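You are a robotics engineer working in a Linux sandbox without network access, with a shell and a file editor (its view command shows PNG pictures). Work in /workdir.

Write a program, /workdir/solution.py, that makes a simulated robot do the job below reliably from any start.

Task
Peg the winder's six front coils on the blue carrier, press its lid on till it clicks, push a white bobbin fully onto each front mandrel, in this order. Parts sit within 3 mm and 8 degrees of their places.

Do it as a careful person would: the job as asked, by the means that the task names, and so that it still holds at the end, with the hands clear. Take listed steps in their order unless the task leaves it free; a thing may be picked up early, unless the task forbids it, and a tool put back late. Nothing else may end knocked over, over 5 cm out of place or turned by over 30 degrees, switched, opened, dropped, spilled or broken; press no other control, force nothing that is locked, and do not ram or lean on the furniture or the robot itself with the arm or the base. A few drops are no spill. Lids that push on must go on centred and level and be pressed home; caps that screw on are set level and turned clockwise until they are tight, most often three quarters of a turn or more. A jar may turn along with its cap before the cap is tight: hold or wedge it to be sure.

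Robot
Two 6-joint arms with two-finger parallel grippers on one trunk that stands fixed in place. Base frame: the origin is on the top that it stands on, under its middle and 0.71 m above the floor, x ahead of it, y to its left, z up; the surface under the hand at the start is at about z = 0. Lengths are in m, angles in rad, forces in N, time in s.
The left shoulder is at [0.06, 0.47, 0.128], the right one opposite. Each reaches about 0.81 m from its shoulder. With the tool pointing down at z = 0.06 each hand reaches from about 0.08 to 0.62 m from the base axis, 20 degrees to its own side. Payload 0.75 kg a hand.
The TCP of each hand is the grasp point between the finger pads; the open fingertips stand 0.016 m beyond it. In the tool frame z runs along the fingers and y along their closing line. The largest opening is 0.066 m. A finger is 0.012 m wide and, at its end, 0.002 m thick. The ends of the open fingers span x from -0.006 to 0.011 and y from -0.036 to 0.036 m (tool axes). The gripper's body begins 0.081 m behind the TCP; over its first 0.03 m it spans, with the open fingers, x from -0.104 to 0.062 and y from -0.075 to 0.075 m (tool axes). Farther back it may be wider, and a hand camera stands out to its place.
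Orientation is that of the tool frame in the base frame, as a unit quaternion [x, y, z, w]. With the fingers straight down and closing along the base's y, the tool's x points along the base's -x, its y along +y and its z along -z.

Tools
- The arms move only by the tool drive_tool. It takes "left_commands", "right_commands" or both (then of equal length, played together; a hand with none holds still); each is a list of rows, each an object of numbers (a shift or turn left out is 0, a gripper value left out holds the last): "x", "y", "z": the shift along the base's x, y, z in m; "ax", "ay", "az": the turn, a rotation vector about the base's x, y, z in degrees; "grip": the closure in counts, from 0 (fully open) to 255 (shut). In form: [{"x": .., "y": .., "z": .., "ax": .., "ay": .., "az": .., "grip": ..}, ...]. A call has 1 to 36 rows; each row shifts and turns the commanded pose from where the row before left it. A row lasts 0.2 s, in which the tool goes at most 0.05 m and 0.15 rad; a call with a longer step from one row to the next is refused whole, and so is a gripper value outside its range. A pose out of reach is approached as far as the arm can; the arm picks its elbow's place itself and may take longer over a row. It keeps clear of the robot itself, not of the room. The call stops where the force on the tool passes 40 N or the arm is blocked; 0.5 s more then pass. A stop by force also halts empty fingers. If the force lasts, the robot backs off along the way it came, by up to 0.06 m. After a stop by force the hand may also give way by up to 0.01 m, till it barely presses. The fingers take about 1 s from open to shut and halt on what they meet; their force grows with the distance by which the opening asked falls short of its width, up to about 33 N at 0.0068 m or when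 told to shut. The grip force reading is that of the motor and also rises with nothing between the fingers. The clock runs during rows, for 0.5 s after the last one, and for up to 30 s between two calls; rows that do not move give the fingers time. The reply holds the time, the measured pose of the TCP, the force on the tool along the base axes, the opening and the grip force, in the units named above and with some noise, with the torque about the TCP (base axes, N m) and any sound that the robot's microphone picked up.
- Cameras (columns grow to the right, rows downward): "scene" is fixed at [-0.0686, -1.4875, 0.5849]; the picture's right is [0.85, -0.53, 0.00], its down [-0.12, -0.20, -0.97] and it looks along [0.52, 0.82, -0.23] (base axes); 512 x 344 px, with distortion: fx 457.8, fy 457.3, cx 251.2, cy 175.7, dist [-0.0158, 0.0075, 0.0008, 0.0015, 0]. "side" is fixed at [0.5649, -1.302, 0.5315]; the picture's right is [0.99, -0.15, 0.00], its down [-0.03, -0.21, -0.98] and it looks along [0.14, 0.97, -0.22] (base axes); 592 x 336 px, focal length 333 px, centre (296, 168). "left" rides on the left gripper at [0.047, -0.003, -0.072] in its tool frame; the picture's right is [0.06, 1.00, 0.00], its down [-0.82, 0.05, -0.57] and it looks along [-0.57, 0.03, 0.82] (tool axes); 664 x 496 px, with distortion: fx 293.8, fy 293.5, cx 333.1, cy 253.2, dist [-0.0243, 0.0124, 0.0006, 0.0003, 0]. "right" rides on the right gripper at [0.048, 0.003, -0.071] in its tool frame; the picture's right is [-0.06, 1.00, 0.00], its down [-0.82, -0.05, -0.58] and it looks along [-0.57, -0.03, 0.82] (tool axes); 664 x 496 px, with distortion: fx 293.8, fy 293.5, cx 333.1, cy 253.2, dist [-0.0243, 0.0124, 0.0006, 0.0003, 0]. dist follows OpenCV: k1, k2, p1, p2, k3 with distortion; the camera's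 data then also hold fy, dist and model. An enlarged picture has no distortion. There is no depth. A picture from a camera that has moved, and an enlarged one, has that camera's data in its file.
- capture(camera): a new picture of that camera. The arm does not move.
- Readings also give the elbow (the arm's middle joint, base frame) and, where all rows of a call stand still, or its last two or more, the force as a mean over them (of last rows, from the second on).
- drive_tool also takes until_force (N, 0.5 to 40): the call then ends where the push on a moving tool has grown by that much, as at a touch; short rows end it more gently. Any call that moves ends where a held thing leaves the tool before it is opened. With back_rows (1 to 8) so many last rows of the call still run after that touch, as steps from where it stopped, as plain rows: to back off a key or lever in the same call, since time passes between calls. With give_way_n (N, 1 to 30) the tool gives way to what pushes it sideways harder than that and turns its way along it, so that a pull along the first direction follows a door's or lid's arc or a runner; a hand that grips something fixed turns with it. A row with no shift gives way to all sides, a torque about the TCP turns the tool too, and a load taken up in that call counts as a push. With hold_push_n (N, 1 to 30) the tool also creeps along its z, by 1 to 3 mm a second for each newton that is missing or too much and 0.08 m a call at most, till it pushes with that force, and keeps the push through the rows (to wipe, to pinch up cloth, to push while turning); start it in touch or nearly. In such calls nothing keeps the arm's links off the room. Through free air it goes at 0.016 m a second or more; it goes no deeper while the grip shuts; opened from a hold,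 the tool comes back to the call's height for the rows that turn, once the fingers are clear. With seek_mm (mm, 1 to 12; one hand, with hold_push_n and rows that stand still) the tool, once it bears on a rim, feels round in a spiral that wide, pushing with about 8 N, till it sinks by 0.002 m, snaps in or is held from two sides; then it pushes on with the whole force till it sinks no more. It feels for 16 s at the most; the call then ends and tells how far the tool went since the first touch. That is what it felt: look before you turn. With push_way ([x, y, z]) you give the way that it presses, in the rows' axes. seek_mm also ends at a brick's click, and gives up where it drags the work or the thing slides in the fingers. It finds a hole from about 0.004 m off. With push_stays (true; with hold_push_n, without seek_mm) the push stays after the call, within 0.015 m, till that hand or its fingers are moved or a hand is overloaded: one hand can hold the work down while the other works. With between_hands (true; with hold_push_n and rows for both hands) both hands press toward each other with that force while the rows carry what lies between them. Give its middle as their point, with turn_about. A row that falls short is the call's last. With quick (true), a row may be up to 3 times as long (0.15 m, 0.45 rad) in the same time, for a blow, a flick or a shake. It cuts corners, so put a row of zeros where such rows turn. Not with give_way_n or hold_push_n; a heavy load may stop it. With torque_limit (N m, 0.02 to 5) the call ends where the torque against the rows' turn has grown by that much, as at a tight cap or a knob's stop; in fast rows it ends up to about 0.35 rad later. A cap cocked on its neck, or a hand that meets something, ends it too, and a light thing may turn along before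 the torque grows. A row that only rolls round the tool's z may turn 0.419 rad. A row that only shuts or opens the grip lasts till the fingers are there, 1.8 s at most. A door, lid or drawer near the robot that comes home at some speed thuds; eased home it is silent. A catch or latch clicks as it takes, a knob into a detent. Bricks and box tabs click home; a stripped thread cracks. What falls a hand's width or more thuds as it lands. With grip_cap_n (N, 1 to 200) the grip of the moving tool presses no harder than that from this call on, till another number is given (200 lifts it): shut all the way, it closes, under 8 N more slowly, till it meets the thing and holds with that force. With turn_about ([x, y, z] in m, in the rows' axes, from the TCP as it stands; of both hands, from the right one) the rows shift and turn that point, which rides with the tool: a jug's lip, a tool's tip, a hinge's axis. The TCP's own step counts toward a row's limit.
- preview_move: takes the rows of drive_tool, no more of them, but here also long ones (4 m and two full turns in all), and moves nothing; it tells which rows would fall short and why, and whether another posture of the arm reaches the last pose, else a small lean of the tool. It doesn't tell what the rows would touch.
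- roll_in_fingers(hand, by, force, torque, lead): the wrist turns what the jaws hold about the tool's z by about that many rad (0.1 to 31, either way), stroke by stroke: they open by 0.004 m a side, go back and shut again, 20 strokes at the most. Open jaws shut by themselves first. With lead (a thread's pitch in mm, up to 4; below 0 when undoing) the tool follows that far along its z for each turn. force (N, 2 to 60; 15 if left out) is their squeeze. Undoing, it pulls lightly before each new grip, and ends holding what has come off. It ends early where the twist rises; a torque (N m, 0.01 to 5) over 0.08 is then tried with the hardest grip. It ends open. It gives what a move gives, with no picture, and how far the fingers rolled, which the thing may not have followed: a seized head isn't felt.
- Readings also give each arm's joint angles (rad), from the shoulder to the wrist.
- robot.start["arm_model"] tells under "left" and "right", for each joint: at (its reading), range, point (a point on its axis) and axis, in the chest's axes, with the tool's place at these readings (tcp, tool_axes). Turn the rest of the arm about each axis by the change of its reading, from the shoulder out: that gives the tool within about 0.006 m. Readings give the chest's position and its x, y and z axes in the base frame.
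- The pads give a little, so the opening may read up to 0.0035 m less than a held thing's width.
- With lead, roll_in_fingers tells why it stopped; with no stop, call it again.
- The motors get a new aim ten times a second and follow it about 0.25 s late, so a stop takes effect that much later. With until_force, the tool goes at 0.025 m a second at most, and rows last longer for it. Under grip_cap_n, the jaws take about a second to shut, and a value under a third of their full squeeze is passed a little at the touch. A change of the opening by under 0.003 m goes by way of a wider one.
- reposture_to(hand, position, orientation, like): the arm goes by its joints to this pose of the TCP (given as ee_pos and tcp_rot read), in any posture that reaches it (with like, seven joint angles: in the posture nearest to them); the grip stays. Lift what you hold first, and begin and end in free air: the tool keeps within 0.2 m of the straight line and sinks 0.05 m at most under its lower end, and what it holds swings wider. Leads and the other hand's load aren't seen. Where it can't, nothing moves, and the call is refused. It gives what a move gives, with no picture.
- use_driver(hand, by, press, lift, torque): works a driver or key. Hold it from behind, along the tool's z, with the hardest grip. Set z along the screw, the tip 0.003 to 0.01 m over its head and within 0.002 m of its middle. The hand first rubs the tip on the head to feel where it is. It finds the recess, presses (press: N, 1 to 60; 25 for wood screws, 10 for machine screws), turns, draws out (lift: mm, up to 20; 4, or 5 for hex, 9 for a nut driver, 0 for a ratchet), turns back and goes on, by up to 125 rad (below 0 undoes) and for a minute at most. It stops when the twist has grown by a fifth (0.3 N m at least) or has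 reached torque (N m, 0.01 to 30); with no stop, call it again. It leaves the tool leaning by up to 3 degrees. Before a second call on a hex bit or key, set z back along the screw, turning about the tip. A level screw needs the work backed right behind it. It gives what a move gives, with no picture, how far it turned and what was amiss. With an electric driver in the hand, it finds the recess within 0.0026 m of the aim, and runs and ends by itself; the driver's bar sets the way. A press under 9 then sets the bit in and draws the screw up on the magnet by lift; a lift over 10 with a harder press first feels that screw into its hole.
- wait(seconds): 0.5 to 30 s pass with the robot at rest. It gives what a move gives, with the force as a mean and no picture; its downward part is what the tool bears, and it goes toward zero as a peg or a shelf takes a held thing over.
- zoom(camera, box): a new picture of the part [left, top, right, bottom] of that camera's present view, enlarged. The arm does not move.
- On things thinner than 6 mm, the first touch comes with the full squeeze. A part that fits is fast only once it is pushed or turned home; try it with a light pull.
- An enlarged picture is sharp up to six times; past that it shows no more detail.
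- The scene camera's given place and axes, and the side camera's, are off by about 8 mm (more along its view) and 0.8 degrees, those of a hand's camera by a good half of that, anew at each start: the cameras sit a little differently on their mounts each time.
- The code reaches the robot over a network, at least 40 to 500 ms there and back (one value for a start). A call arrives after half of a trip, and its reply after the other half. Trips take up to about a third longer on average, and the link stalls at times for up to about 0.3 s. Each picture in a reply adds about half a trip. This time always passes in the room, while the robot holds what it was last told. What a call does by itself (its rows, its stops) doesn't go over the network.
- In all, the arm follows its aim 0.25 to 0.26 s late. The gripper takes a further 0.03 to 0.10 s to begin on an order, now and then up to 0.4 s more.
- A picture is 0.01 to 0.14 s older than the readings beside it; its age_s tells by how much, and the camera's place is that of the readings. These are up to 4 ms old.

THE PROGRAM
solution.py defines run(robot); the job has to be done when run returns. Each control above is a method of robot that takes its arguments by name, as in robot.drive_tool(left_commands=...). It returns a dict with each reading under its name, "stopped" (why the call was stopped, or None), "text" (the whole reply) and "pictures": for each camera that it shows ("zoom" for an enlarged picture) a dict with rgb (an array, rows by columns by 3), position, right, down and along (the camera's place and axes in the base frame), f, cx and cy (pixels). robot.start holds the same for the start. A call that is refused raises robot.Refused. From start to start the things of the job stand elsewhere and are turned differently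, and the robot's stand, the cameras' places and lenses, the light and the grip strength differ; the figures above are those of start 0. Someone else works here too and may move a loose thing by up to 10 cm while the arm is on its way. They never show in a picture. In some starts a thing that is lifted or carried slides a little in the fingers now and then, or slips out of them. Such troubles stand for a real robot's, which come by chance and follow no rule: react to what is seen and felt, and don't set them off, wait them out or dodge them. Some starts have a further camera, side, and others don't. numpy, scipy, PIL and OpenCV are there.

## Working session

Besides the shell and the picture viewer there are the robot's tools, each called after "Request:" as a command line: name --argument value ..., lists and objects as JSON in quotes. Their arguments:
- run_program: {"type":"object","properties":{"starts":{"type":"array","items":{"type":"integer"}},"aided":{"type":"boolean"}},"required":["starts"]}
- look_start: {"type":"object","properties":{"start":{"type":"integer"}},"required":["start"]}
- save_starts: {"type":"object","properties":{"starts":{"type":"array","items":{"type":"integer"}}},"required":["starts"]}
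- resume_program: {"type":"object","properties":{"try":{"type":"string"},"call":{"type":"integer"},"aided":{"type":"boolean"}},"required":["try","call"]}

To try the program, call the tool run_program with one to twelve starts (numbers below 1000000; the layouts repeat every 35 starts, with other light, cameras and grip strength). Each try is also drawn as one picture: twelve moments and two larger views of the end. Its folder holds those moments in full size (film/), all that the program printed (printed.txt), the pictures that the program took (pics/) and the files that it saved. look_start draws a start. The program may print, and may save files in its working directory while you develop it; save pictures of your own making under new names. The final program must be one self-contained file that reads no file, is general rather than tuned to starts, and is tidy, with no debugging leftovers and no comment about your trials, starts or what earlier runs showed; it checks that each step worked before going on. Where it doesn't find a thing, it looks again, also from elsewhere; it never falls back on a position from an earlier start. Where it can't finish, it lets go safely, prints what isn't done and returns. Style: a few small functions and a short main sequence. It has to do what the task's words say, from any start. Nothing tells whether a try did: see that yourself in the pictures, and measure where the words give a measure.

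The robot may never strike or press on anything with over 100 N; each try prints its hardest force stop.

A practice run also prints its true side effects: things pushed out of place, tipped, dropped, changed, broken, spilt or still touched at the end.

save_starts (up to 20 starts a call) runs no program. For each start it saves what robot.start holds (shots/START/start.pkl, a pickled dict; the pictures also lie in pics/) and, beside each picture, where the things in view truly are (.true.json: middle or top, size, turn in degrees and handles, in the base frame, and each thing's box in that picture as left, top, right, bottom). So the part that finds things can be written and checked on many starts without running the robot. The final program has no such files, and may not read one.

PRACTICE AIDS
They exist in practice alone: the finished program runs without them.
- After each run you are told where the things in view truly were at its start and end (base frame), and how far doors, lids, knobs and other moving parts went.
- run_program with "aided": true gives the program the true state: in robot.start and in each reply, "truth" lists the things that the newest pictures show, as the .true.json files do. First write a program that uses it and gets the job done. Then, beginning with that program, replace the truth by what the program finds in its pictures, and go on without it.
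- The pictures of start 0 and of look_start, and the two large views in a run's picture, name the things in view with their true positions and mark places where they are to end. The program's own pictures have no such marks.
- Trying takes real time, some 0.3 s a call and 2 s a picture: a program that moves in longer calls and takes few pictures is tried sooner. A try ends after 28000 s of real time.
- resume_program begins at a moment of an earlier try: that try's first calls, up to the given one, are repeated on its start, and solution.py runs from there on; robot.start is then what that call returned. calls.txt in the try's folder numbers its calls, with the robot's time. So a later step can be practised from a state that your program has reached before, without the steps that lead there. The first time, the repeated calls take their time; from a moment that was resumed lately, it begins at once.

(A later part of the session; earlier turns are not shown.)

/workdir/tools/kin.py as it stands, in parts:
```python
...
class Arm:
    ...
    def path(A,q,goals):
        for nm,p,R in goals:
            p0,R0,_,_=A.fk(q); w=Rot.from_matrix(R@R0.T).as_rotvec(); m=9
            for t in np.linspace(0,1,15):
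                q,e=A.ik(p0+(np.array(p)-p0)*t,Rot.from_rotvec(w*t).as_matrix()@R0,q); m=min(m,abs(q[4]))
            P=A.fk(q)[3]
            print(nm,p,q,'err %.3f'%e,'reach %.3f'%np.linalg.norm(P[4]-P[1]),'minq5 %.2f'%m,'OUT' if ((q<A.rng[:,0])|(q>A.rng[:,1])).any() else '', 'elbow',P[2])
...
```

Request:
run_program --starts '[164,165,166,167,168,169,170,171,172,173,174,175]'

```text
start 164: the program ran to its end; ended at 720 s after 569 calls; force stops 0; side effects: none; picture: runs/048_start164/film.png
truly, at the start (base frame, m): blue coil carrier middle [0.298, 0.087, 0.013], turned -96.0 degrees; wound coil middle [0.448, 0.124, 0.227], turned -90.0 degrees; wound coil middle [0.448, 0.024, 0.227], turned -90.0 degrees; wound coil middle [0.448, -0.076, 0.227], turned -90.0 degrees; wound coil middle [0.448, -0.176, 0.227], turned -90.0 degrees; wound coil middle [0.448, -0.276, 0.227], turned -90.0 degrees; wound coil middle [0.448, -0.376, 0.227], turned -90.0 degrees; clear carrier lid middle [0.272, -0.082, 0.024], turned -93.0 degrees; wound coil middle [0.685, 0.124, 0.297], turned -90.0 degrees; wound coil middle [0.685, 0.024, 0.297], turned -90.0 degrees; wound coil middle [0.685, -0.076, 0.297], turned -90.0 degrees; wound coil middle [0.685, -0.176, 0.297], turned -90.0 degrees; wound coil middle [0.685, -0.276, 0.297], turned -90.0 degrees; wound coil middle [0.685, -0.376, 0.297], turned -90.0 degrees; white bobbin middle [0.279, -0.34, 0.019], turned -75.0 degrees; white bobbin middle [0.29, -0.382, 0.019], turned -75.0 degrees
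truly, at the end (base frame, m): blue coil carrier middle [0.208, 0.065, 0.013], turned -92.0 degrees; wound coil middle [0.23, 0.108, 0.021], turned -91.0 degrees; wound coil middle [0.188, 0.109, 0.021], turned -91.0 degrees; wound coil middle [0.229, 0.064, 0.021], turned -92.0 degrees; wound coil middle [0.187, 0.065, 0.021], turned -93.0 degrees; wound coil middle [0.228, 0.02, 0.021], turned -91.0 degrees; wound coil middle [0.185, 0.021, 0.021], turned -92.0 degrees; clear carrier lid middle [0.208, 0.065, 0.03], turned -92.0 degrees; wound coil middle [0.685, 0.124, 0.297], turned -90.0 degrees; wound coil middle [0.685, 0.024, 0.297], turned -90.0 degrees; wound coil middle [0.685, -0.076, 0.297], turned -90.0 degrees; wound coil middle [0.685, -0.176, 0.297], turned -90.0 degrees; wound coil middle [0.685, -0.276, 0.297], turned -90.0 degrees; wound coil middle [0.685, -0.376, 0.297], turned -90.0 degrees; white bobbin middle [0.449, -0.376, 0.227], turned -90.0 degrees; white bobbin middle [0.449, 0.024, 0.227], turned -90.0 degrees

start 165: the program ran to its end; ended at 928 s after 606 calls; force stops 0; side effects: none; picture: runs/048_start165/film.png
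truly, at the start (base frame, m): blue coil carrier middle [0.239, 0.083, 0.013], turned -90.0 degrees; wound coil middle [0.448, 0.124, 0.227], turned -90.0 degrees; wound coil middle [0.448, 0.024, 0.227], turned -90.0 degrees; wound coil middle [0.448, -0.076, 0.227], turned -90.0 degrees; wound coil middle [0.448, -0.176, 0.227], turned -90.0 degrees; wound coil middle [0.448, -0.276, 0.227], turned -90.0 degrees; wound coil middle [0.448, -0.376, 0.227], turned -90.0 degrees; clear carrier lid middle [0.302, -0.08, 0.024], turned -97.0 degrees; wound coil middle [0.685, 0.124, 0.297], turned -90.0 degrees; wound coil middle [0.685, 0.024, 0.297], turned -90.0 degrees; wound coil middle [0.685, -0.076, 0.297], turned -90.0 degrees; wound coil middle [0.685, -0.176, 0.297], turned -90.0 degrees; wound coil middle [0.685, -0.276, 0.297], turned -90.0 degrees; wound coil middle [0.685, -0.376, 0.297], turned -90.0 degrees; white bobbin middle [0.268, -0.325, 0.019], turned -60.0 degrees; white bobbin middle [0.29, -0.363, 0.019], turned -60.0 degrees
truly, at the end (base frame, m): blue coil carrier middle [0.211, 0.051, 0.013], turned -90.0 degrees; wound coil middle [0.232, 0.095, 0.021], turned -90.0 degrees; wound coil middle [0.19, 0.095, 0.021], turned -90.0 degrees; wound coil middle [0.232, 0.051, 0.021], turned -90.0 degrees; wound coil middle [0.19, 0.051, 0.021], turned -90.0 degrees; wound coil middle [0.232, 0.007, 0.021], turned -90.0 degrees; wound coil middle [0.19, 0.007, 0.021], turned -90.0 degrees; clear carrier lid middle [0.211, 0.051, 0.03], turned -90.0 degrees; wound coil middle [0.685, 0.124, 0.297], turned -90.0 degrees; wound coil middle [0.685, 0.024, 0.297], turned -90.0 degrees; wound coil middle [0.685, -0.076, 0.297], turned -90.0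 degrees; wound coil middle [0.685, -0.176, 0.297], turned -90.0 degrees; wound coil middle [0.685, -0.276, 0.297], turned -90.0 degrees; wound coil middle [0.685, -0.376, 0.297], turned -90.0 degrees; white bobbin middle [0.449, -0.276, 0.227], turned -90.0 degrees; white bobbin middle [0.449, 0.024, 0.227], turned -90.0 degrees

start 166: the program ran to its end; ended at 821 s after 600 calls; force stops 0; side effects: none; picture: runs/048_start166/film.png
truly, at the start (base frame, m): blue coil carrier middle [0.241, 0.089, 0.013], turned -85.0 degrees; wound coil middle [0.448, 0.124, 0.227], turned -90.0 degrees; wound coil middle [0.448, 0.024, 0.227], turned -90.0 degrees; wound coil middle [0.448, -0.076, 0.227], turned -90.0 degrees; wound coil middle [0.448, -0.176, 0.227], turned -90.0 degrees; wound coil middle [0.448, -0.276, 0.227], turned -90.0 degrees; wound coil middle [0.448, -0.376, 0.227], turned -90.0 degrees; clear carrier lid middle [0.291, -0.074, 0.024], turned -84.0 degrees; wound coil middle [0.685, 0.124, 0.297], turned -90.0 degrees; wound coil middle [0.685, 0.024, 0.297], turned -90.0 degrees; wound coil middle [0.685, -0.076, 0.297], turned -90.0 degrees; wound coil middle [0.685, -0.176, 0.297], turned -90.0 degrees; wound coil middle [0.685, -0.276, 0.297], turned -90.0 degrees; wound coil middle [0.685, -0.376, 0.297], turned -90.0 degrees; white bobbin middle [0.308, -0.342, 0.019], turned -99.0 degrees; white bobbin middle [0.302, -0.385, 0.019], turned -99.0 degrees
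truly, at the end (base frame, m): blue coil carrier middle [0.204, 0.053, 0.013], turned -90.0 degrees; wound coil middle [0.225, 0.096, 0.021], turned -91.0 degrees; wound coil middle [0.183, 0.096, 0.021], turned -90.0 degrees; wound coil middle [0.225, 0.052, 0.021], turned -90.0 degrees; wound coil middle [0.183, 0.053, 0.021], turned -91.0 degrees; wound coil middle [0.225, 0.009, 0.021], turned -91.0 degrees; wound coil middle [0.182, 0.009, 0.021], turned -91.0 degrees; clear carrier lid middle [0.204, 0.053, 0.03], turned -91.0 degrees; wound coil middle [0.685, 0.124, 0.297], turned -90.0 degrees; wound coil middle [0.685, 0.024, 0.297], turned -90.0 degrees; wound coil middle [0.685, -0.076, 0.297], turned -90.0 degrees; wound coil middle [0.685, -0.176, 0.297], turned -90.0 degrees; wound coil middle [0.685, -0.276, 0.297], turned -90.0 degrees; wound coil middle [0.685, -0.376, 0.297], turned -90.0 degrees; white bobbin middle [0.449, 0.124, 0.227], turned -90.0 degrees; white bobbin middle [0.449, 0.024, 0.227], turned -90.0 degrees

start 167: the program ran to its end; ended at 862 s after 665 calls; force stops 0; side effects: none; picture: runs/048_start167/film.png
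truly, at the start (base frame, m): blue coil carrier middle [0.292, 0.088, 0.013], turned -90.0 degrees; wound coil middle [0.448, 0.124, 0.227], turned -90.0 degrees; wound coil middle [0.448, 0.024, 0.227], turned -90.0 degrees; wound coil middle [0.448, -0.076, 0.227], turned -90.0 degrees; wound coil middle [0.448, -0.176, 0.227], turned -90.0 degrees; wound coil middle [0.448, -0.276, 0.227], turned -90.0 degrees; wound coil middle [0.448, -0.376, 0.227], turned -90.0 degrees; clear carrier lid middle [0.292, -0.08, 0.024], turned -91.0 degrees; wound coil middle [0.685, 0.124, 0.297], turned -90.0 degrees; wound coil middle [0.685, 0.024, 0.297], turned -90.0 degrees; wound coil middle [0.685, -0.076, 0.297], turned -90.0 degrees; wound coil middle [0.685, -0.176, 0.297], turned -90.0 degrees; wound coil middle [0.685, -0.276, 0.297], turned -90.0 degrees; wound coil middle [0.685, -0.376, 0.297], turned -90.0 degrees; white bobbin middle [0.289, -0.319, 0.019], turned -105.0 degrees; white bobbin middle [0.278, -0.362, 0.019], turned -105.0 degrees
truly, at the end (base frame, m): blue coil carrier middle [0.199, 0.053, 0.013], turned -90.0 degrees; wound coil middle [0.22, 0.097, 0.021], turned -89.0 degrees; wound coil middle [0.178, 0.097, 0.021], turned -90.0 degrees; wound coil middle [0.22, 0.053, 0.021], turned -90.0 degrees; wound coil middle [0.178, 0.052, 0.021], turned -90.0 degrees; wound coil middle [0.22, 0.009, 0.021], turned -90.0 degrees; wound coil middle [0.178, 0.009, 0.021], turned -90.0 degrees; clear carrier lid middle [0.199, 0.053, 0.03], turned -90.0 degrees; wound coil middle [0.685, 0.124, 0.297], turned -90.0 degrees; wound coil middle [0.685, 0.024, 0.297], turned -90.0 degrees; wound coil middle [0.685, -0.076, 0.297], turned -90.0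 degrees; wound coil middle [0.685, -0.176, 0.297], turned -90.0 degrees; wound coil middle [0.685, -0.276, 0.297], turned -90.0 degrees; wound coil middle [0.685, -0.376, 0.297], turned -90.0 degrees; white bobbin middle [0.449, 0.124, 0.227], turned -90.0 degrees; white bobbin middle [0.449, 0.024, 0.227], turned -90.0 degrees

start 168: the program ran to its end; ended at 1016 s after 733 calls; force stops 0; side effects: none; picture: runs/048_start168/film.png
truly, at the start (base frame, m): blue coil carrier middle [0.169, 0.049, 0.013], turned -82.0 degrees; wound coil middle [0.398, 0.074, 0.227], turned -90.0 degrees; wound coil middle [0.398, -0.026, 0.227], turned -90.0 degrees; wound coil middle [0.398, -0.126, 0.227], turned -90.0 degrees; wound coil middle [0.398, -0.226, 0.227], turned -90.0 degrees; wound coil middle [0.398, -0.326, 0.227], turned -90.0 degrees; wound coil middle [0.398, -0.426, 0.227], turned -90.0 degrees; clear carrier lid middle [0.197, -0.118, 0.024], turned -82.0 degrees; wound coil middle [0.635, -0.026, 0.297], turned -90.0 degrees; wound coil middle [0.635, -0.126, 0.297], turned -90.0 degrees; wound coil middle [0.635, -0.226, 0.297], turned -90.0 degrees; wound coil middle [0.635, -0.326, 0.297], turned -90.0 degrees; wound coil middle [0.635, -0.426, 0.297], turned -90.0 degrees; white bobbin middle [0.22, -0.38, 0.019], turned -69.0 degrees; white bobbin middle [0.236, -0.421, 0.019], turned -69.0 degrees; white bobbin middle [0.252, -0.462, 0.019], turned -69.0 degrees
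truly, at the end (base frame, m): blue coil carrier middle [0.205, 0.054, 0.013], turned -88.0 degrees; wound coil middle [0.224, 0.099, 0.021], turned -87.0 degrees; wound coil middle [0.182, 0.097, 0.021], turned -88.0 degrees; wound coil middle [0.226, 0.055, 0.021], turned -88.0 degrees; wound coil middle [0.184, 0.053, 0.021], turned -88.0 degrees; wound coil middle [0.227, 0.011, 0.021], turned -88.0 degrees; wound coil middle [0.186, 0.009, 0.021], turned -88.0 degrees; clear carrier lid middle [0.205, 0.054, 0.03], turned -88.0 degrees; wound coil middle [0.635, -0.026, 0.297], turned -90.0 degrees; wound coil middle [0.635, -0.126, 0.297], turned -90.0 degrees; wound coil middle [0.635, -0.226, 0.297], turned -90.0 degrees; wound coil middle [0.635, -0.326, 0.297], turned -90.0 degrees; wound coil middle [0.635, -0.426, 0.297], turned -90.0 degrees; white bobbin middle [0.399, -0.326, 0.227], turned -90.0 degrees; white bobbin middle [0.399, -0.026, 0.227], turned -90.0 degrees; white bobbin middle [0.399, 0.074, 0.227], turned -90.0 degrees

start 169: the program ran to its end; ended at 1091 s after 640 calls; force stops 0; side effects: none; picture: runs/048_start169/film.png
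truly, at the start (base frame, m): blue coil carrier middle [0.288, 0.087, 0.013], turned -96.0 degrees; wound coil middle [0.448, 0.124, 0.227], turned -90.0 degrees; wound coil middle [0.448, 0.024, 0.227], turned -90.0 degrees; wound coil middle [0.448, -0.076, 0.227], turned -90.0 degrees; wound coil middle [0.448, -0.176, 0.227], turned -90.0 degrees; wound coil middle [0.448, -0.276, 0.227], turned -90.0 degrees; wound coil middle [0.448, -0.376, 0.227], turned -90.0 degrees; clear carrier lid middle [0.224, -0.08, 0.024], turned -91.0 degrees; wound coil middle [0.685, -0.076, 0.297], turned -90.0 degrees; wound coil middle [0.685, -0.176, 0.297], turned -90.0 degrees; wound coil middle [0.685, -0.276, 0.297], turned -90.0 degrees; wound coil middle [0.685, -0.376, 0.297], turned -90.0 degrees; white bobbin middle [0.285, -0.367, 0.019], turned -115.0 degrees; white bobbin middle [0.266, -0.407, 0.019], turned -115.0 degrees; white bobbin middle [0.247, -0.447, 0.019], turned -115.0 degrees; white bobbin middle [0.247, -0.35, 0.019], turned -115.0 degrees
truly, at the end (base frame, m): blue coil carrier middle [0.209, 0.05, 0.013], turned -91.0 degrees; wound coil middle [0.23, 0.093, 0.021], turned -91.0 degrees; wound coil middle [0.188, 0.094, 0.021], turned -91.0 degrees; wound coil middle [0.229, 0.049, 0.021], turned -90.0 degrees; wound coil middle [0.188, 0.05, 0.021], turned -90.0 degrees; wound coil middle [0.229, 0.005, 0.021], turned -90.0 degrees; wound coil middle [0.187, 0.006, 0.021], turned -90.0 degrees; clear carrier lid middle [0.209, 0.05, 0.03], turned -91.0 degrees; wound coil middle [0.685, -0.076, 0.297], turned -90.0 degrees; wound coil middle [0.685, -0.176, 0.297], turned -90.0 degrees; wound coil middle [0.685, -0.276, 0.297], turned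 -90.0 degrees; white bobbin middle [0.449, 0.124, 0.227], turned -90.0 degrees; white bobbin middle [0.449, 0.024, 0.227], turned -90.0 degrees; white bobbin middle [0.449, -0.376, 0.227], turned -90.0 degrees; white bobbin middle [0.449, -0.276, 0.227], turned -90.0 degrees; white bobbin middle [0.449, -0.176, 0.227], turned -90.0 degrees

start 170: the program ran to its end; ended at 963 s after 642 calls; force stops 0; side effects: none; picture: runs/048_start170/film.png
truly, at the start (base frame, m): blue coil carrier middle [0.256, 0.09, 0.013], turned -86.0 degrees; wound coil middle [0.448, 0.124, 0.227], turned -90.0 degrees; wound coil middle [0.448, -0.076, 0.227], turned -90.0 degrees; wound coil middle [0.448, -0.176, 0.227], turned -90.0 degrees; wound coil middle [0.448, -0.276, 0.227], turned -90.0 degrees; wound coil middle [0.448, -0.376, 0.227], turned -90.0 degrees; clear carrier lid middle [0.249, -0.077, 0.024], turned -85.0 degrees; wound coil middle [0.685, 0.124, 0.297], turned -90.0 degrees; wound coil middle [0.685, 0.024, 0.297], turned -90.0 degrees; wound coil middle [0.685, -0.076, 0.297], turned -90.0 degrees; wound coil middle [0.685, -0.176, 0.297], turned -90.0 degrees; wound coil middle [0.685, -0.276, 0.297], turned -90.0 degrees; wound coil middle [0.685, -0.376, 0.297], turned -90.0 degrees; white bobbin middle [0.278, -0.343, 0.019], turned -84.0 degrees; white bobbin middle [0.282, -0.387, 0.019], turned -84.0 degrees; white bobbin middle [0.287, -0.43, 0.019], turned -84.0 degrees
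truly, at the end (base frame, m): blue coil carrier middle [0.199, 0.06, 0.013], turned -89.0 degrees; wound coil middle [0.219, 0.105, 0.021], turned -89.0 degrees; wound coil middle [0.177, 0.103, 0.021], turned -89.0 degrees; wound coil middle [0.22, 0.06, 0.021], turned -89.0 degrees; wound coil middle [0.178, 0.06, 0.021], turned -89.0 degrees; wound coil middle [0.221, 0.016, 0.021], turned -89.0 degrees; wound coil middle [0.179, 0.015, 0.021], turned -89.0 degrees; clear carrier lid middle [0.199, 0.06, 0.03], turned -89.0 degrees; wound coil middle [0.685, 0.124, 0.297], turned -90.0 degrees; wound coil middle [0.685, 0.024, 0.297], turned -90.0 degrees; wound coil middle [0.685, -0.076, 0.297], turned -90.0 degrees; wound coil middle [0.685, -0.176, 0.297], turned -90.0 degrees; wound coil middle [0.685, -0.276, 0.297], turned -90.0 degrees; wound coil middle [0.685, -0.376, 0.297], turned -90.0 degrees; white bobbin middle [0.449, -0.376, 0.227], turned -90.0 degrees; white bobbin middle [0.449, 0.124, 0.227], turned -90.0 degrees

start 171: the program ran to its end; ended at 1052 s after 793 calls; force stops 0; side effects: none; picture: runs/048_start171/film.png
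truly, at the start (base frame, m): blue coil carrier middle [0.246, 0.018, 0.013], turned -93.0 degrees; wound coil middle [0.398, 0.074, 0.227], turned -90.0 degrees; wound coil middle [0.398, -0.026, 0.227], turned -90.0 degrees; wound coil middle [0.398, -0.126, 0.227], turned -90.0 degrees; wound coil middle [0.398, -0.226, 0.227], turned -90.0 degrees; wound coil middle [0.398, -0.326, 0.227], turned -90.0 degrees; wound coil middle [0.398, -0.426, 0.227], turned -90.0 degrees; clear carrier lid middle [0.213, -0.123, 0.024], turned 175.0 degrees; wound coil middle [0.635, 0.074, 0.297], turned -90.0 degrees; wound coil middle [0.635, -0.026, 0.297], turned -90.0 degrees; wound coil middle [0.635, -0.126, 0.297], turned -90.0 degrees; wound coil middle [0.635, -0.226, 0.297], turned -90.0 degrees; wound coil middle [0.635, -0.326, 0.297], turned -90.0 degrees; wound coil middle [0.635, -0.426, 0.297], turned -90.0 degrees; white bobbin middle [0.221, -0.371, 0.019], turned -72.0 degrees; white bobbin middle [0.235, -0.413, 0.019], turned -72.0 degrees
truly, at the end (base frame, m): blue coil carrier middle [0.207, 0.046, 0.013], turned -86.0 degrees; wound coil middle [0.225, 0.091, 0.021], turned -86.0 degrees; wound coil middle [0.183, 0.088, 0.021], turned -85.0 degrees; wound coil middle [0.228, 0.047, 0.021], turned -86.0 degrees; wound coil middle [0.186, 0.044, 0.021], turned -86.0 degrees; wound coil middle [0.231, 0.003, 0.021], turned -87.0 degrees; wound coil middle [0.189, 0.0, 0.021], turned -86.0 degrees; clear carrier lid middle [0.207, 0.046, 0.03], turned 94.0 degrees; wound coil middle [0.635, 0.074, 0.297], turned -90.0 degrees; wound coil middle [0.635, -0.026, 0.297], turned -90.0 degrees; wound coil middle [0.635, -0.126, 0.297], turned -90.0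 degrees; wound coil middle [0.635, -0.226, 0.297], turned -90.0 degrees; wound coil middle [0.635, -0.326, 0.297], turned -90.0 degrees; wound coil middle [0.635, -0.426, 0.297], turned -90.0 degrees; white bobbin middle [0.399, -0.026, 0.227], turned -90.0 degrees; white bobbin middle [0.399, 0.074, 0.227], turned -90.0 degrees

start 172: the program ran to its end; ended at 864 s after 621 calls; force stops 0; side effects: none; picture: runs/048_start172/film.png
truly, at the start (base frame, m): blue coil carrier middle [0.306, 0.092, 0.013], turned -104.0 degrees; wound coil middle [0.448, 0.124, 0.227], turned -90.0 degrees; wound coil middle [0.448, 0.024, 0.227], turned -90.0 degrees; wound coil middle [0.448, -0.076, 0.227], turned -90.0 degrees; wound coil middle [0.448, -0.176, 0.227], turned -90.0 degrees; wound coil middle [0.448, -0.276, 0.227], turned -90.0 degrees; wound coil middle [0.448, -0.376, 0.227], turned -90.0 degrees; clear carrier lid middle [0.215, -0.079, 0.024], turned -80.0 degrees; wound coil middle [0.685, 0.024, 0.297], turned -90.0 degrees; wound coil middle [0.685, -0.076, 0.297], turned -90.0 degrees; wound coil middle [0.685, -0.176, 0.297], turned -90.0 degrees; wound coil middle [0.685, -0.276, 0.297], turned -90.0 degrees; wound coil middle [0.685, -0.376, 0.297], turned -90.0 degrees; white bobbin middle [0.265, -0.332, 0.019], turned -93.0 degrees; white bobbin middle [0.262, -0.375, 0.019], turned -93.0 degrees; white bobbin middle [0.26, -0.419, 0.019], turned -93.0 degrees
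truly, at the end (base frame, m): blue coil carrier middle [0.193, 0.054, 0.013], turned -88.0 degrees; wound coil middle [0.212, 0.099, 0.021], turned -88.0 degrees; wound coil middle [0.17, 0.098, 0.021], turned -88.0 degrees; wound coil middle [0.214, 0.055, 0.021], turned -88.0 degrees; wound coil middle [0.172, 0.054, 0.021], turned -88.0 degrees; wound coil middle [0.215, 0.011, 0.021], turned -88.0 degrees; wound coil middle [0.173, 0.01, 0.021], turned -87.0 degrees; clear carrier lid middle [0.193, 0.054, 0.03], turned -88.0 degrees; wound coil middle [0.685, 0.024, 0.297], turned -90.0 degrees; wound coil middle [0.685, -0.076, 0.297], turned -90.0 degrees; wound coil middle [0.685, -0.176, 0.297], turned -90.0 degrees; wound coil middle [0.685, -0.276, 0.297], turned -90.0 degrees; wound coil middle [0.685, -0.376, 0.297], turned -90.0 degrees; white bobbin middle [0.449, -0.376, 0.227], turned -90.0 degrees; white bobbin middle [0.449, 0.124, 0.227], turned -90.0 degrees; white bobbin middle [0.449, 0.024, 0.227], turned -90.0 degrees

start 173: the program ran to its end; ended at 846 s after 599 calls; force stops 0; side effects: none; picture: runs/048_start173/film.png
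truly, at the start (base frame, m): blue coil carrier middle [0.236, 0.093, 0.013], turned -110.0 degrees; wound coil middle [0.448, 0.124, 0.227], turned -90.0 degrees; wound coil middle [0.448, 0.024, 0.227], turned -90.0 degrees; wound coil middle [0.448, -0.076, 0.227], turned -90.0 degrees; wound coil middle [0.448, -0.176, 0.227], turned -90.0 degrees; wound coil middle [0.448, -0.276, 0.227], turned -90.0 degrees; wound coil middle [0.448, -0.376, 0.227], turned -90.0 degrees; clear carrier lid middle [0.258, -0.082, 0.024], turned -93.0 degrees; wound coil middle [0.685, 0.124, 0.297], turned -90.0 degrees; wound coil middle [0.685, 0.024, 0.297], turned -90.0 degrees; wound coil middle [0.685, -0.076, 0.297], turned -90.0 degrees; wound coil middle [0.685, -0.176, 0.297], turned -90.0 degrees; wound coil middle [0.685, -0.276, 0.297], turned -90.0 degrees; wound coil middle [0.685, -0.376, 0.297], turned -90.0 degrees; white bobbin middle [0.283, -0.321, 0.019], turned -87.0 degrees; white bobbin middle [0.286, -0.365, 0.019], turned -87.0 degrees
truly, at the end (base frame, m): blue coil carrier middle [0.197, 0.054, 0.013], turned -90.0 degrees; wound coil middle [0.218, 0.098, 0.021], turned -90.0 degrees; wound coil middle [0.176, 0.098, 0.021], turned -90.0 degrees; wound coil middle [0.218, 0.054, 0.021], turned -91.0 degrees; wound coil middle [0.176, 0.054, 0.021], turned -90.0 degrees; wound coil middle [0.218, 0.01, 0.021], turned -91.0 degrees; wound coil middle [0.176, 0.01, 0.021], turned -89.0 degrees; clear carrier lid middle [0.197, 0.054, 0.03], turned -90.0 degrees; wound coil middle [0.685, 0.124, 0.297], turned -90.0 degrees; wound coil middle [0.685, 0.024, 0.297], turned -90.0 degrees; wound coil middle [0.685, -0.076, 0.297], turned -90.0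 degrees; wound coil middle [0.685, -0.176, 0.297], turned -90.0 degrees; wound coil middle [0.685, -0.276, 0.297], turned -90.0 degrees; wound coil middle [0.685, -0.376, 0.297], turned -90.0 degrees; white bobbin middle [0.449, -0.376, 0.227], turned -90.0 degrees; white bobbin middle [0.449, 0.024, 0.227], turned -90.0 degrees

start 174: the program ran to its end; ended at 787 s after 604 calls; force stops 0; side effects: none; picture: runs/048_start174/film.png
truly, at the start (base frame, m): blue coil carrier middle [0.255, 0.098, 0.013], turned -89.0 degrees; wound coil middle [0.398, 0.124, 0.227], turned -90.0 degrees; wound coil middle [0.398, 0.024, 0.227], turned -90.0 degrees; wound coil middle [0.398, -0.076, 0.227], turned -90.0 degrees; wound coil middle [0.398, -0.176, 0.227], turned -90.0 degrees; wound coil middle [0.398, -0.276, 0.227], turned -90.0 degrees; wound coil middle [0.398, -0.376, 0.227], turned -90.0 degrees; clear carrier lid middle [0.243, -0.086, 0.024], turned -155.0 degrees; wound coil middle [0.635, 0.124, 0.297], turned -90.0 degrees; wound coil middle [0.635, 0.024, 0.297], turned -90.0 degrees; wound coil middle [0.635, -0.076, 0.297], turned -90.0 degrees; wound coil middle [0.635, -0.176, 0.297], turned -90.0 degrees; wound coil middle [0.635, -0.276, 0.297], turned -90.0 degrees; wound coil middle [0.635, -0.376, 0.297], turned -90.0 degrees; white bobbin middle [0.242, -0.343, 0.019], turned -67.0 degrees; white bobbin middle [0.259, -0.383, 0.019], turned -67.0 degrees
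truly, at the end (base frame, m): blue coil carrier middle [0.198, 0.061, 0.013], turned -92.0 degrees; wound coil middle [0.22, 0.104, 0.021], turned -91.0 degrees; wound coil middle [0.178, 0.106, 0.021], turned -91.0 degrees; wound coil middle [0.219, 0.06, 0.021], turned -92.0 degrees; wound coil middle [0.177, 0.061, 0.021], turned -91.0 degrees; wound coil middle [0.218, 0.016, 0.021], turned -90.0 degrees; wound coil middle [0.175, 0.017, 0.021], turned -91.0 degrees; clear carrier lid middle [0.198, 0.061, 0.03], turned -91.0 degrees; wound coil middle [0.635, 0.124, 0.297], turned -90.0 degrees; wound coil middle [0.635, 0.024, 0.297], turned -90.0 degrees; wound coil middle [0.635, -0.076, 0.297], turned -90.0 degrees; wound coil middle [0.635, -0.176, 0.297], turned -90.0 degrees; wound coil middle [0.635, -0.276, 0.297], turned -90.0 degrees; wound coil middle [0.635, -0.376, 0.297], turned -90.0 degrees; white bobbin middle [0.399, -0.376, 0.227], turned -90.0 degrees; white bobbin middle [0.399, 0.024, 0.227], turned -90.0 degrees

start 175: the program ran to its end; ended at 1050 s after 607 calls; force stops 0; side effects: none; picture: runs/048_start175/film.png
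truly, at the start (base frame, m): blue coil carrier middle [0.235, 0.048, 0.013], turned -88.0 degrees; wound coil middle [0.398, 0.074, 0.227], turned -90.0 degrees; wound coil middle [0.398, -0.026, 0.227], turned -90.0 degrees; wound coil middle [0.398, -0.126, 0.227], turned -90.0 degrees; wound coil middle [0.398, -0.226, 0.227], turned -90.0 degrees; wound coil middle [0.398, -0.326, 0.227], turned -90.0 degrees; wound coil middle [0.398, -0.426, 0.227], turned -90.0 degrees; clear carrier lid middle [0.233, -0.118, 0.024], turned -101.0 degrees; wound coil middle [0.635, 0.074, 0.297], turned -90.0 degrees; wound coil middle [0.635, -0.026, 0.297], turned -90.0 degrees; wound coil middle [0.635, -0.126, 0.297], turned -90.0 degrees; wound coil middle [0.635, -0.226, 0.297], turned -90.0 degrees; wound coil middle [0.635, -0.326, 0.297], turned -90.0 degrees; wound coil middle [0.635, -0.426, 0.297], turned -90.0 degrees; white bobbin middle [0.26, -0.381, 0.019], turned -91.0 degrees; white bobbin middle [0.259, -0.425, 0.019], turned -91.0 degrees
truly, at the end (base frame, m): blue coil carrier middle [0.202, 0.059, 0.013], turned -90.0 degrees; wound coil middle [0.223, 0.103, 0.021], turned -90.0 degrees; wound coil middle [0.181, 0.103, 0.021], turned -92.0 degrees; wound coil middle [0.223, 0.059, 0.021], turned -90.0 degrees; wound coil middle [0.181, 0.059, 0.021], turned -90.0 degrees; wound coil middle [0.223, 0.015, 0.021], turned -90.0 degrees; wound coil middle [0.181, 0.015, 0.021], turned -90.0 degrees; clear carrier lid middle [0.202, 0.059, 0.03], turned -90.0 degrees; wound coil middle [0.635, 0.074, 0.297], turned -90.0 degrees; wound coil middle [0.635, -0.026, 0.297], turned -90.0 degrees; wound coil middle [0.635, -0.126, 0.297], turned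 -90.0 degrees; wound coil middle [0.635, -0.226, 0.297], turned -90.0 degrees; wound coil middle [0.635, -0.326, 0.297], turned -90.0 degrees; wound coil middle [0.635, -0.426, 0.297], turned -90.0 degrees; white bobbin middle [0.399, 0.074, 0.227], turned -90.0 degrees; white bobbin middle [0.399, -0.026, 0.227], turned -90.0 degrees
```

```bash
cd /workdir && cmp solution.py old/solution_built_ctx10a.py && echo same; ls runs | tail -15; wc -c runs/048_*/printed.txt; cat tools/final_check.py; cat tools/seq.py
```

```text
same
047_start161
047_start162
047_start163
048_start164
048_start165
048_start166
048_start167
048_start168
048_start169
048_start170
048_start171
048_start172
048_start173
048_start174
048_start175
0 runs/048_start164/printed.txt
0 runs/048_start165/printed.txt
0 runs/048_start166/printed.txt
0 runs/048_start167/printed.txt
0 runs/048_start168/printed.txt
0 runs/048_start169/printed.txt
0 runs/048_start170/printed.txt
0 runs/048_start171/printed.txt
0 runs/048_start172/printed.txt
0 runs/048_start173/printed.txt
0 runs/048_start174/printed.txt
0 runs/048_start175/printed.txt
0 total
"""dev only: from a built run's own pictures: the sequence of looks, and a sheet with the last look at each mandrel"""
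import glob,json,sys,os,numpy as np,cv2
rows=[]
for d in sorted(glob.glob(f'/workdir/runs/{sys.argv[1]}_start*')):
    pics=[]
    for f in sorted(glob.glob(d+'/pics/*.json')):
        j=json.load(open(f)); n=os.path.basename(f)
        if n.startswith('000'): continue
        pics.append((f[:-5]+'.png','zoom' in n,np.array(j['position']),np.array(j['along']),j))
    seq=''
    for f,z,p,a,j in pics:
        seq+='C' if not z else ('m' if a[2]>0.3 else 't')
    # last level look of each run of level looks that follows a table capture
    last=[i for i in range(len(seq)) if seq[i]=='m' and (i+1==len(seq) or seq[i+1]!='m')]
    six=last[-6:]
    print(os.path.basename(d),seq)
    print('   y of last six',[int(pics[i][2][1]*1e3) for i in six])
    tiles=[]
    for i in six:
        im=cv2.imread(pics[i][0]); h,w=im.shape[:2]
        tiles.append(cv2.resize(im[h//5:h*4//5,w//2-h*3//10:w//2+h*3//10],(110,110),interpolation=cv2.INTER_AREA))
    r=np.hstack(tiles); cv2.putText(r,d.split('start')[-1],(2,14),0,0.5,(0,255,255),1); rows.append(r)
h=(len(rows)+1)//2; rows+= [rows[0]*0]*(2*h-len(rows))
cv2.imwrite('/tmp/m.png',np.hstack([np.vstack(rows[:h]),np.zeros((110*h,12,3),np.uint8),np.vstack(rows[h:])]))
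"""dev only: sheet of a built run's pictures by their index: tools/seq.py out cols RUN:from:to ..."""
import glob,json,sys,os,numpy as np,cv2
tiles=[]
for spec in sys.argv[3:]:
    run,a,b=spec.split(':'); fs=[f for f in sorted(glob.glob(f'/workdir/runs/{run}/pics/*.png')) if not os.path.basename(f).startswith('000')]
    for i in range(int(a),int(b)+1):
        im=cv2.resize(cv2.imread(fs[i]),(200,150),interpolation=cv2.INTER_AREA); p=json.load(open(fs[i][:-4]+'.json'))['position']
        cv2.putText(im,f"{run[9:]}/{i} {int(p[0]*1e3)},{int(p[1]*1e3)},{int(p[2]*1e3)}",(2,12),0,0.4,(0,255,255),1); tiles.append(im)
c=int(sys.argv[2]); tiles+=[tiles[0]*0]*(-len(tiles)%c)
cv2.imwrite(sys.argv[1],np.vstack([np.hstack(tiles[i:i+c]) for i in range(0,len(tiles),c)]))
```

```bash
cd /workdir && python tools/final_check.py 048; ls runs/048_start171; ls runs/048_start171/pics | wc -l
```

```text
048_start164 mmmmmmmmCtttCttmmmCttttmmmCttttmmmCttttmmmCttttmmmCttttmmmCttttCtCtttttttCtttCtttmmmCttttCtttmmmCtttmmmCttttmmmCttttmmmCttttmmm
   y of last six [119, 19, -79, -178, -278, -378]
048_start165 mmmmmmmmCtttCttmmmCttttmmmCttttmmmCttttmmmCttttmmmCttttmmmCttttCtCtttttttCtttttCtttmmmCtttCtttmmmCtttmmmCttttmmmCttttmmmCttttttmmm
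   y of last six [128, 24, -68, -168, -269, -370]
048_start166 mmmmmmmmCtttCttmmmCttttmmmCttttmmmCttttmmmCttttmmmCttttmmmCttttCtCtttttttCtttttCtttmmmCtttCtttmmmCtttmmmCttttmmmCttttmmmCtttmmm
   y of last six [122, 21, -67, -166, -267, -366]
048_start167 mmmmmmmmCttCtCtmCCtCtCtCtmCttttCttmmmCttttmmmCttttmmmCttttmmmCttttmmmCttttmmmCttttCtCttttttttCtttCtttmmmCttttCtttmmmCtttmmmCttttmmmCtttmmmCtttttmmmmmm
   y of last six [101, 6, -58, -158, -258, -356]
048_start168 mmmmmmmmCtttttCCtCttmmmCttttmmmCttttmmmCttttmmmCttttmmmCttttmmmCttttCtCttttttttCtCtttCtttmmmCtttCtttmmmCttttCtttmmmCtttttCtttmmmCttttmmmCtttCttttCtttmmm
   y of last six [78, -25, -120, -220, -321, -422]
048_start169 mmmmmmmmmmCttCCtCtttCttmmmCttttmmmCttttmmmCttttmmmCttttmmmCttttmmmCttttCtCttttttttCtttCtttmmmCtttttCtttmmmCtttttCtttmmmCttttmmmCttttmmmCttttttmmm
   y of last six [129, 26, -92, -195, -292, -390]
048_start170 mmmmmmmmCttCtCttCtttCttmmmCttttmmmCttttmmmCttttmmmCttttmmmCttttmmmCttttCtCtttttttCtttCtttmmmCttttCtttmmmCtttmmmCttttmmmCttttmmmCttttmmm
   y of last six [126, 25, -63, -163, -262, -364]
048_start171 mmmmmmmmCttttCttCttmmmCttttmmmCttttmmmCttttmmmCttttmmmCttttmmmCttttCtCttttttttCttttttCttCtttCtttmmmCttttttCtttmmmmmmCttttCtttmmmCttttmmmCttCttttCtttmmmCttttttCttttttCtttCtttmmm
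   y of last six [64, -32, -101, -201, -302, -406]
048_start172 mmmmmmmmCttttCttmmmCttttmmmCttttmmmCttttmmmCttttmmmCttttmmmCttttCtCtttttttCtttCtttmmmCttttCtttmmmCtttmmmCtttmmmCtCtttmmmCtttttmmm
   y of last six [105, 7, -88, -190, -289, -388]
048_start173 mmmmmmmmmCttttCttmmmCttttmmmCttttmmmCttttmmmCttttmmmCttttmmmCttttCtCtttttttCtttCtttmmmCtttttCtttmmmCtttmmmCtttmmmCttCtttmmmCtCtttmmm
   y of last six [107, 7, -85, -187, -287, -386]
048_start174 mmmmmmmmCttttCttmmmCttttmmmCttttmmmCttttmmmCttttmmmCttttmmmCttttCtCtttttttCttttCtttmmmCtttCtttmmmCtttmmmCtttmmmmCtttmmmCttttmmm
   y of last six [111, 16, -81, -183, -282, -383]
048_start175 mmmmmmmmmmCtttCttmmmCttttmmmCttttmmmCttttmmmCttttmmmCttttmmmCttttCtCtttttttCtttttCtttmmmCttttCtttmmmCtttmmmCtttmmmCtCtttmmmCtCtttmmm
   y of last six [55, -44, -121, -225, -320, -422]
calls.txt
film
film.png
pics
printed.txt
solution.py
360
```

View /tmp/m.png

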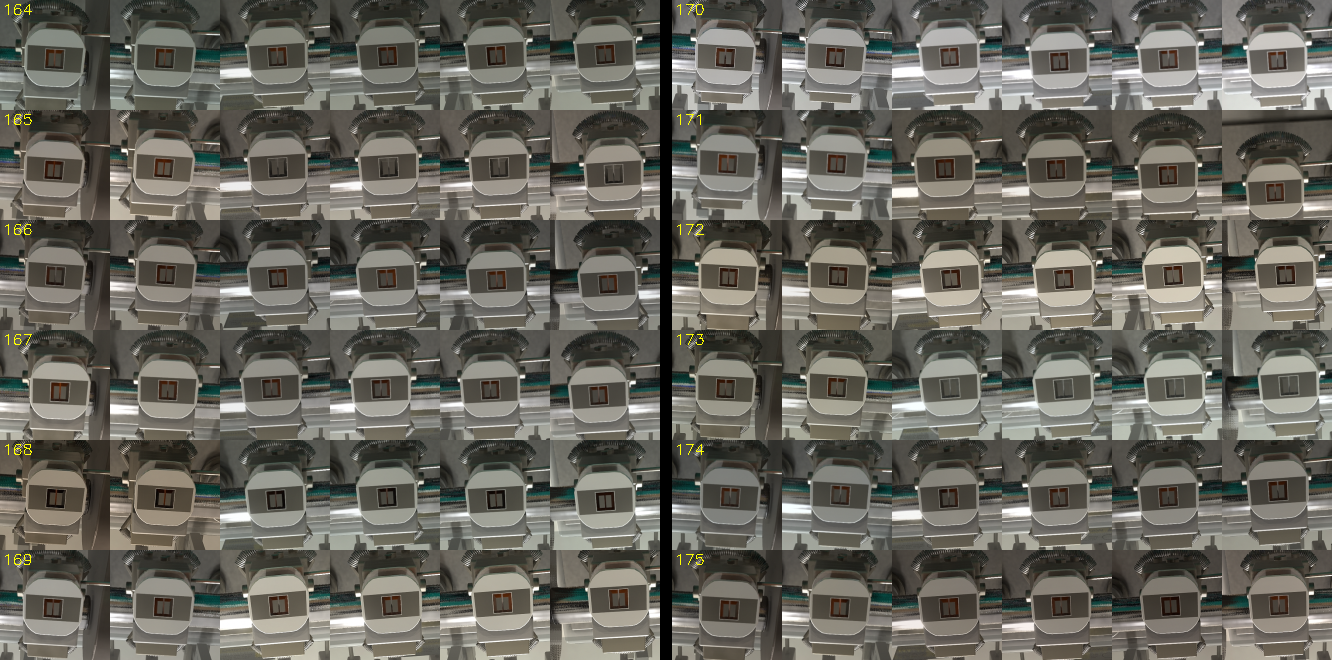

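```bash
cd /workdir && python tools/seq.py /tmp/m.png 7 048_start167:8:35 048_start168:8:21 && python tools/seq.py /tmp/m2.png 7 048_start169:10:23 048_start170:8:21 048_start171:8:21
```

```text
(no output)
```

View /tmp/m.png

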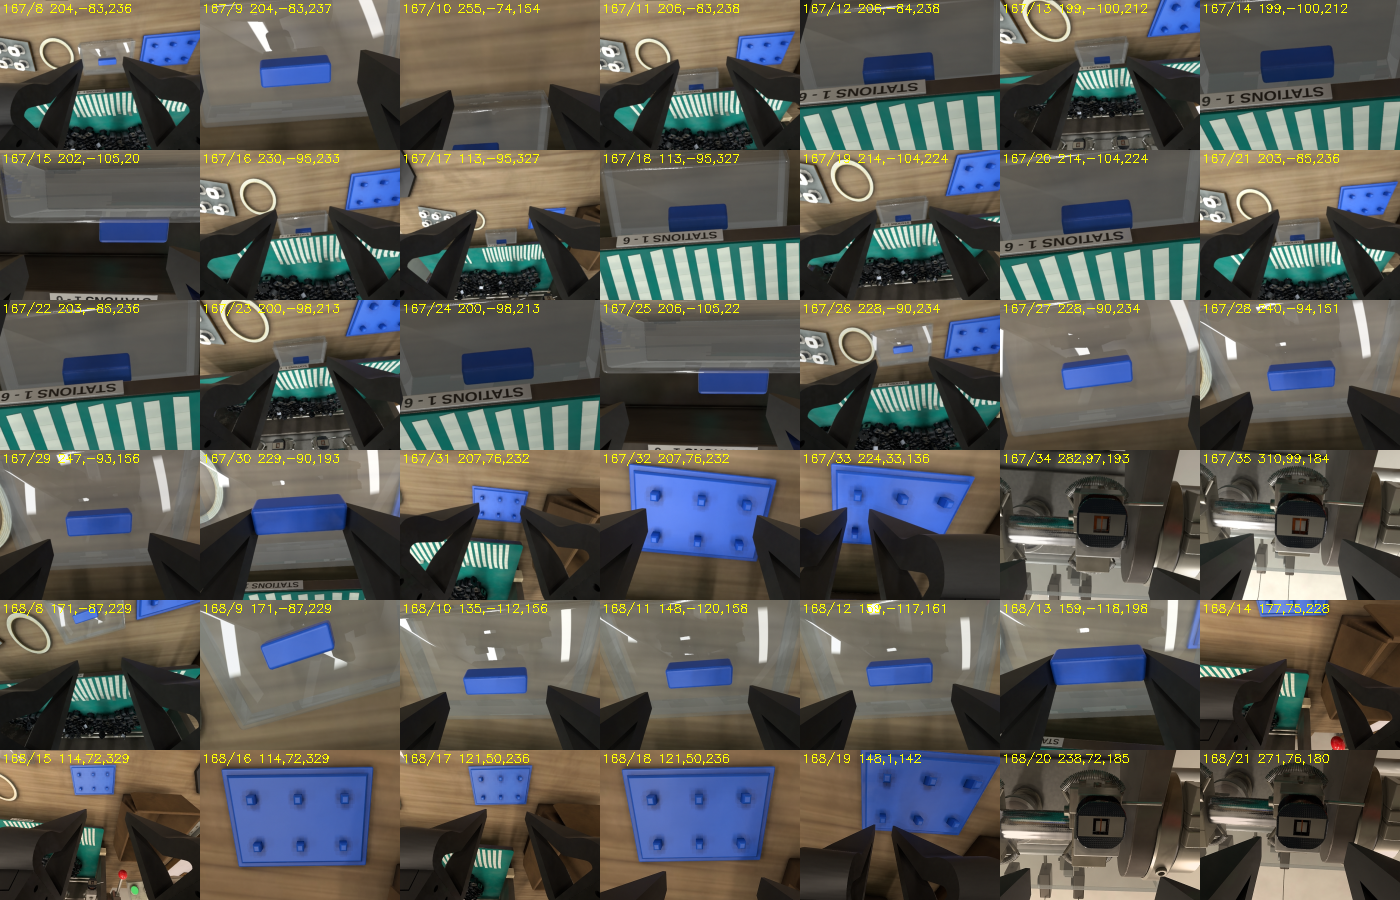

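View /tmp/m2.png

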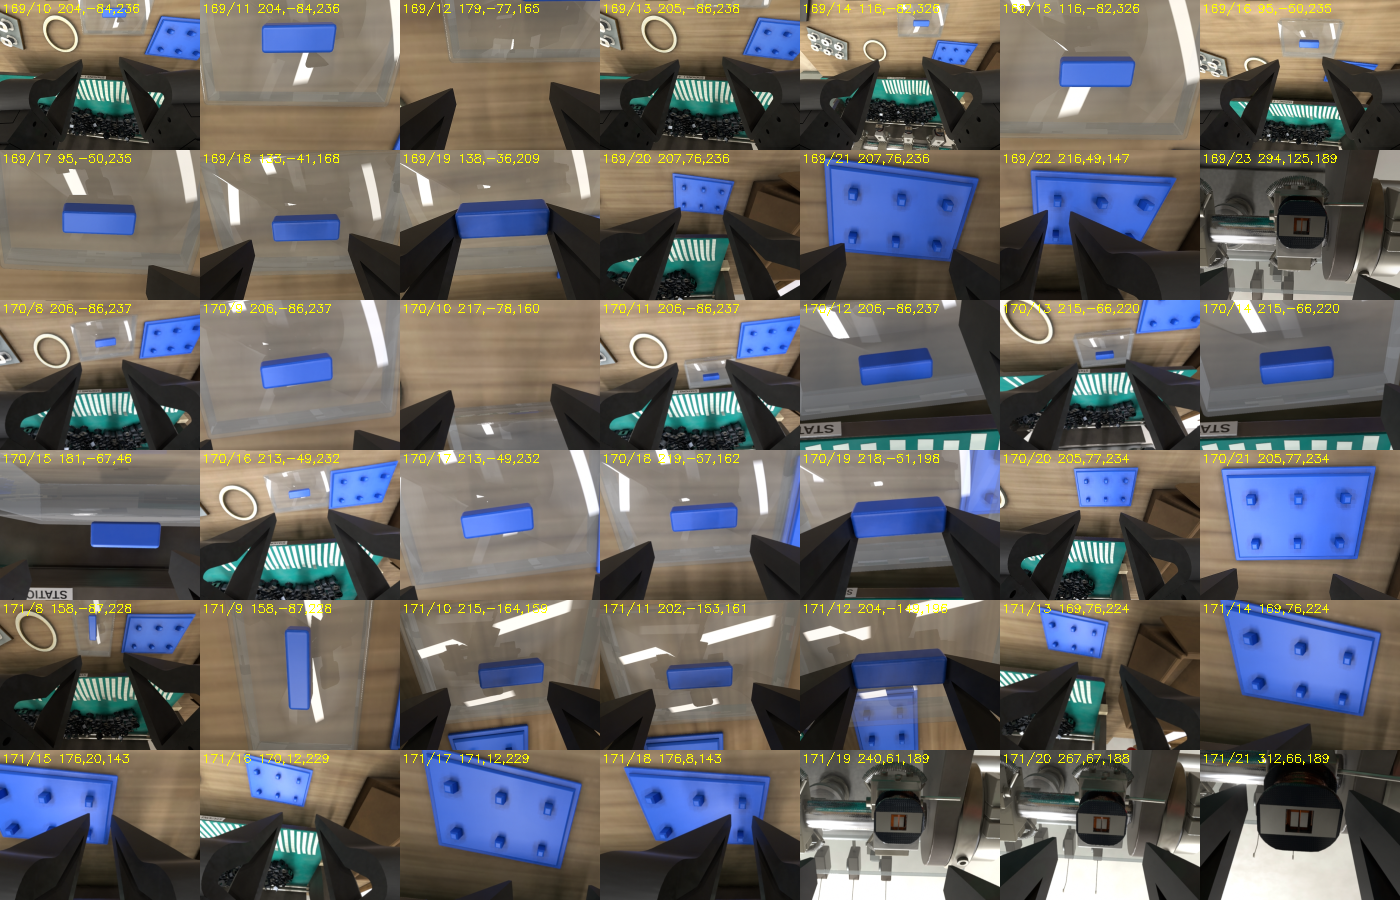

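```bash
cd /workdir && python - <<'E'
import glob,os
for s in (167,168,171,172,173,174,175):
    print(s,len([f for f in glob.glob(f'runs/048_start{s}/pics/*.png') if not os.path.basename(f).startswith('000')]))
E
python tools/seq.py /tmp/m.png 8 048_start171:77:124; grep -n "def fetch_bobbin\|def pick_bobbin\|def .*bobbin" solution.py
```

```text
167 150
168 152
171 176
172 129
173 132
174 127
175 132
980:def take_bobbin(hand, bench, farther=False):
989:def stand_bobbin(hand, bench):
997:def mount_bobbin(hand, station):
1014:def press_bobbin(hand, bobbin):
1023:def fit_bobbin(hand, bench, station):
```

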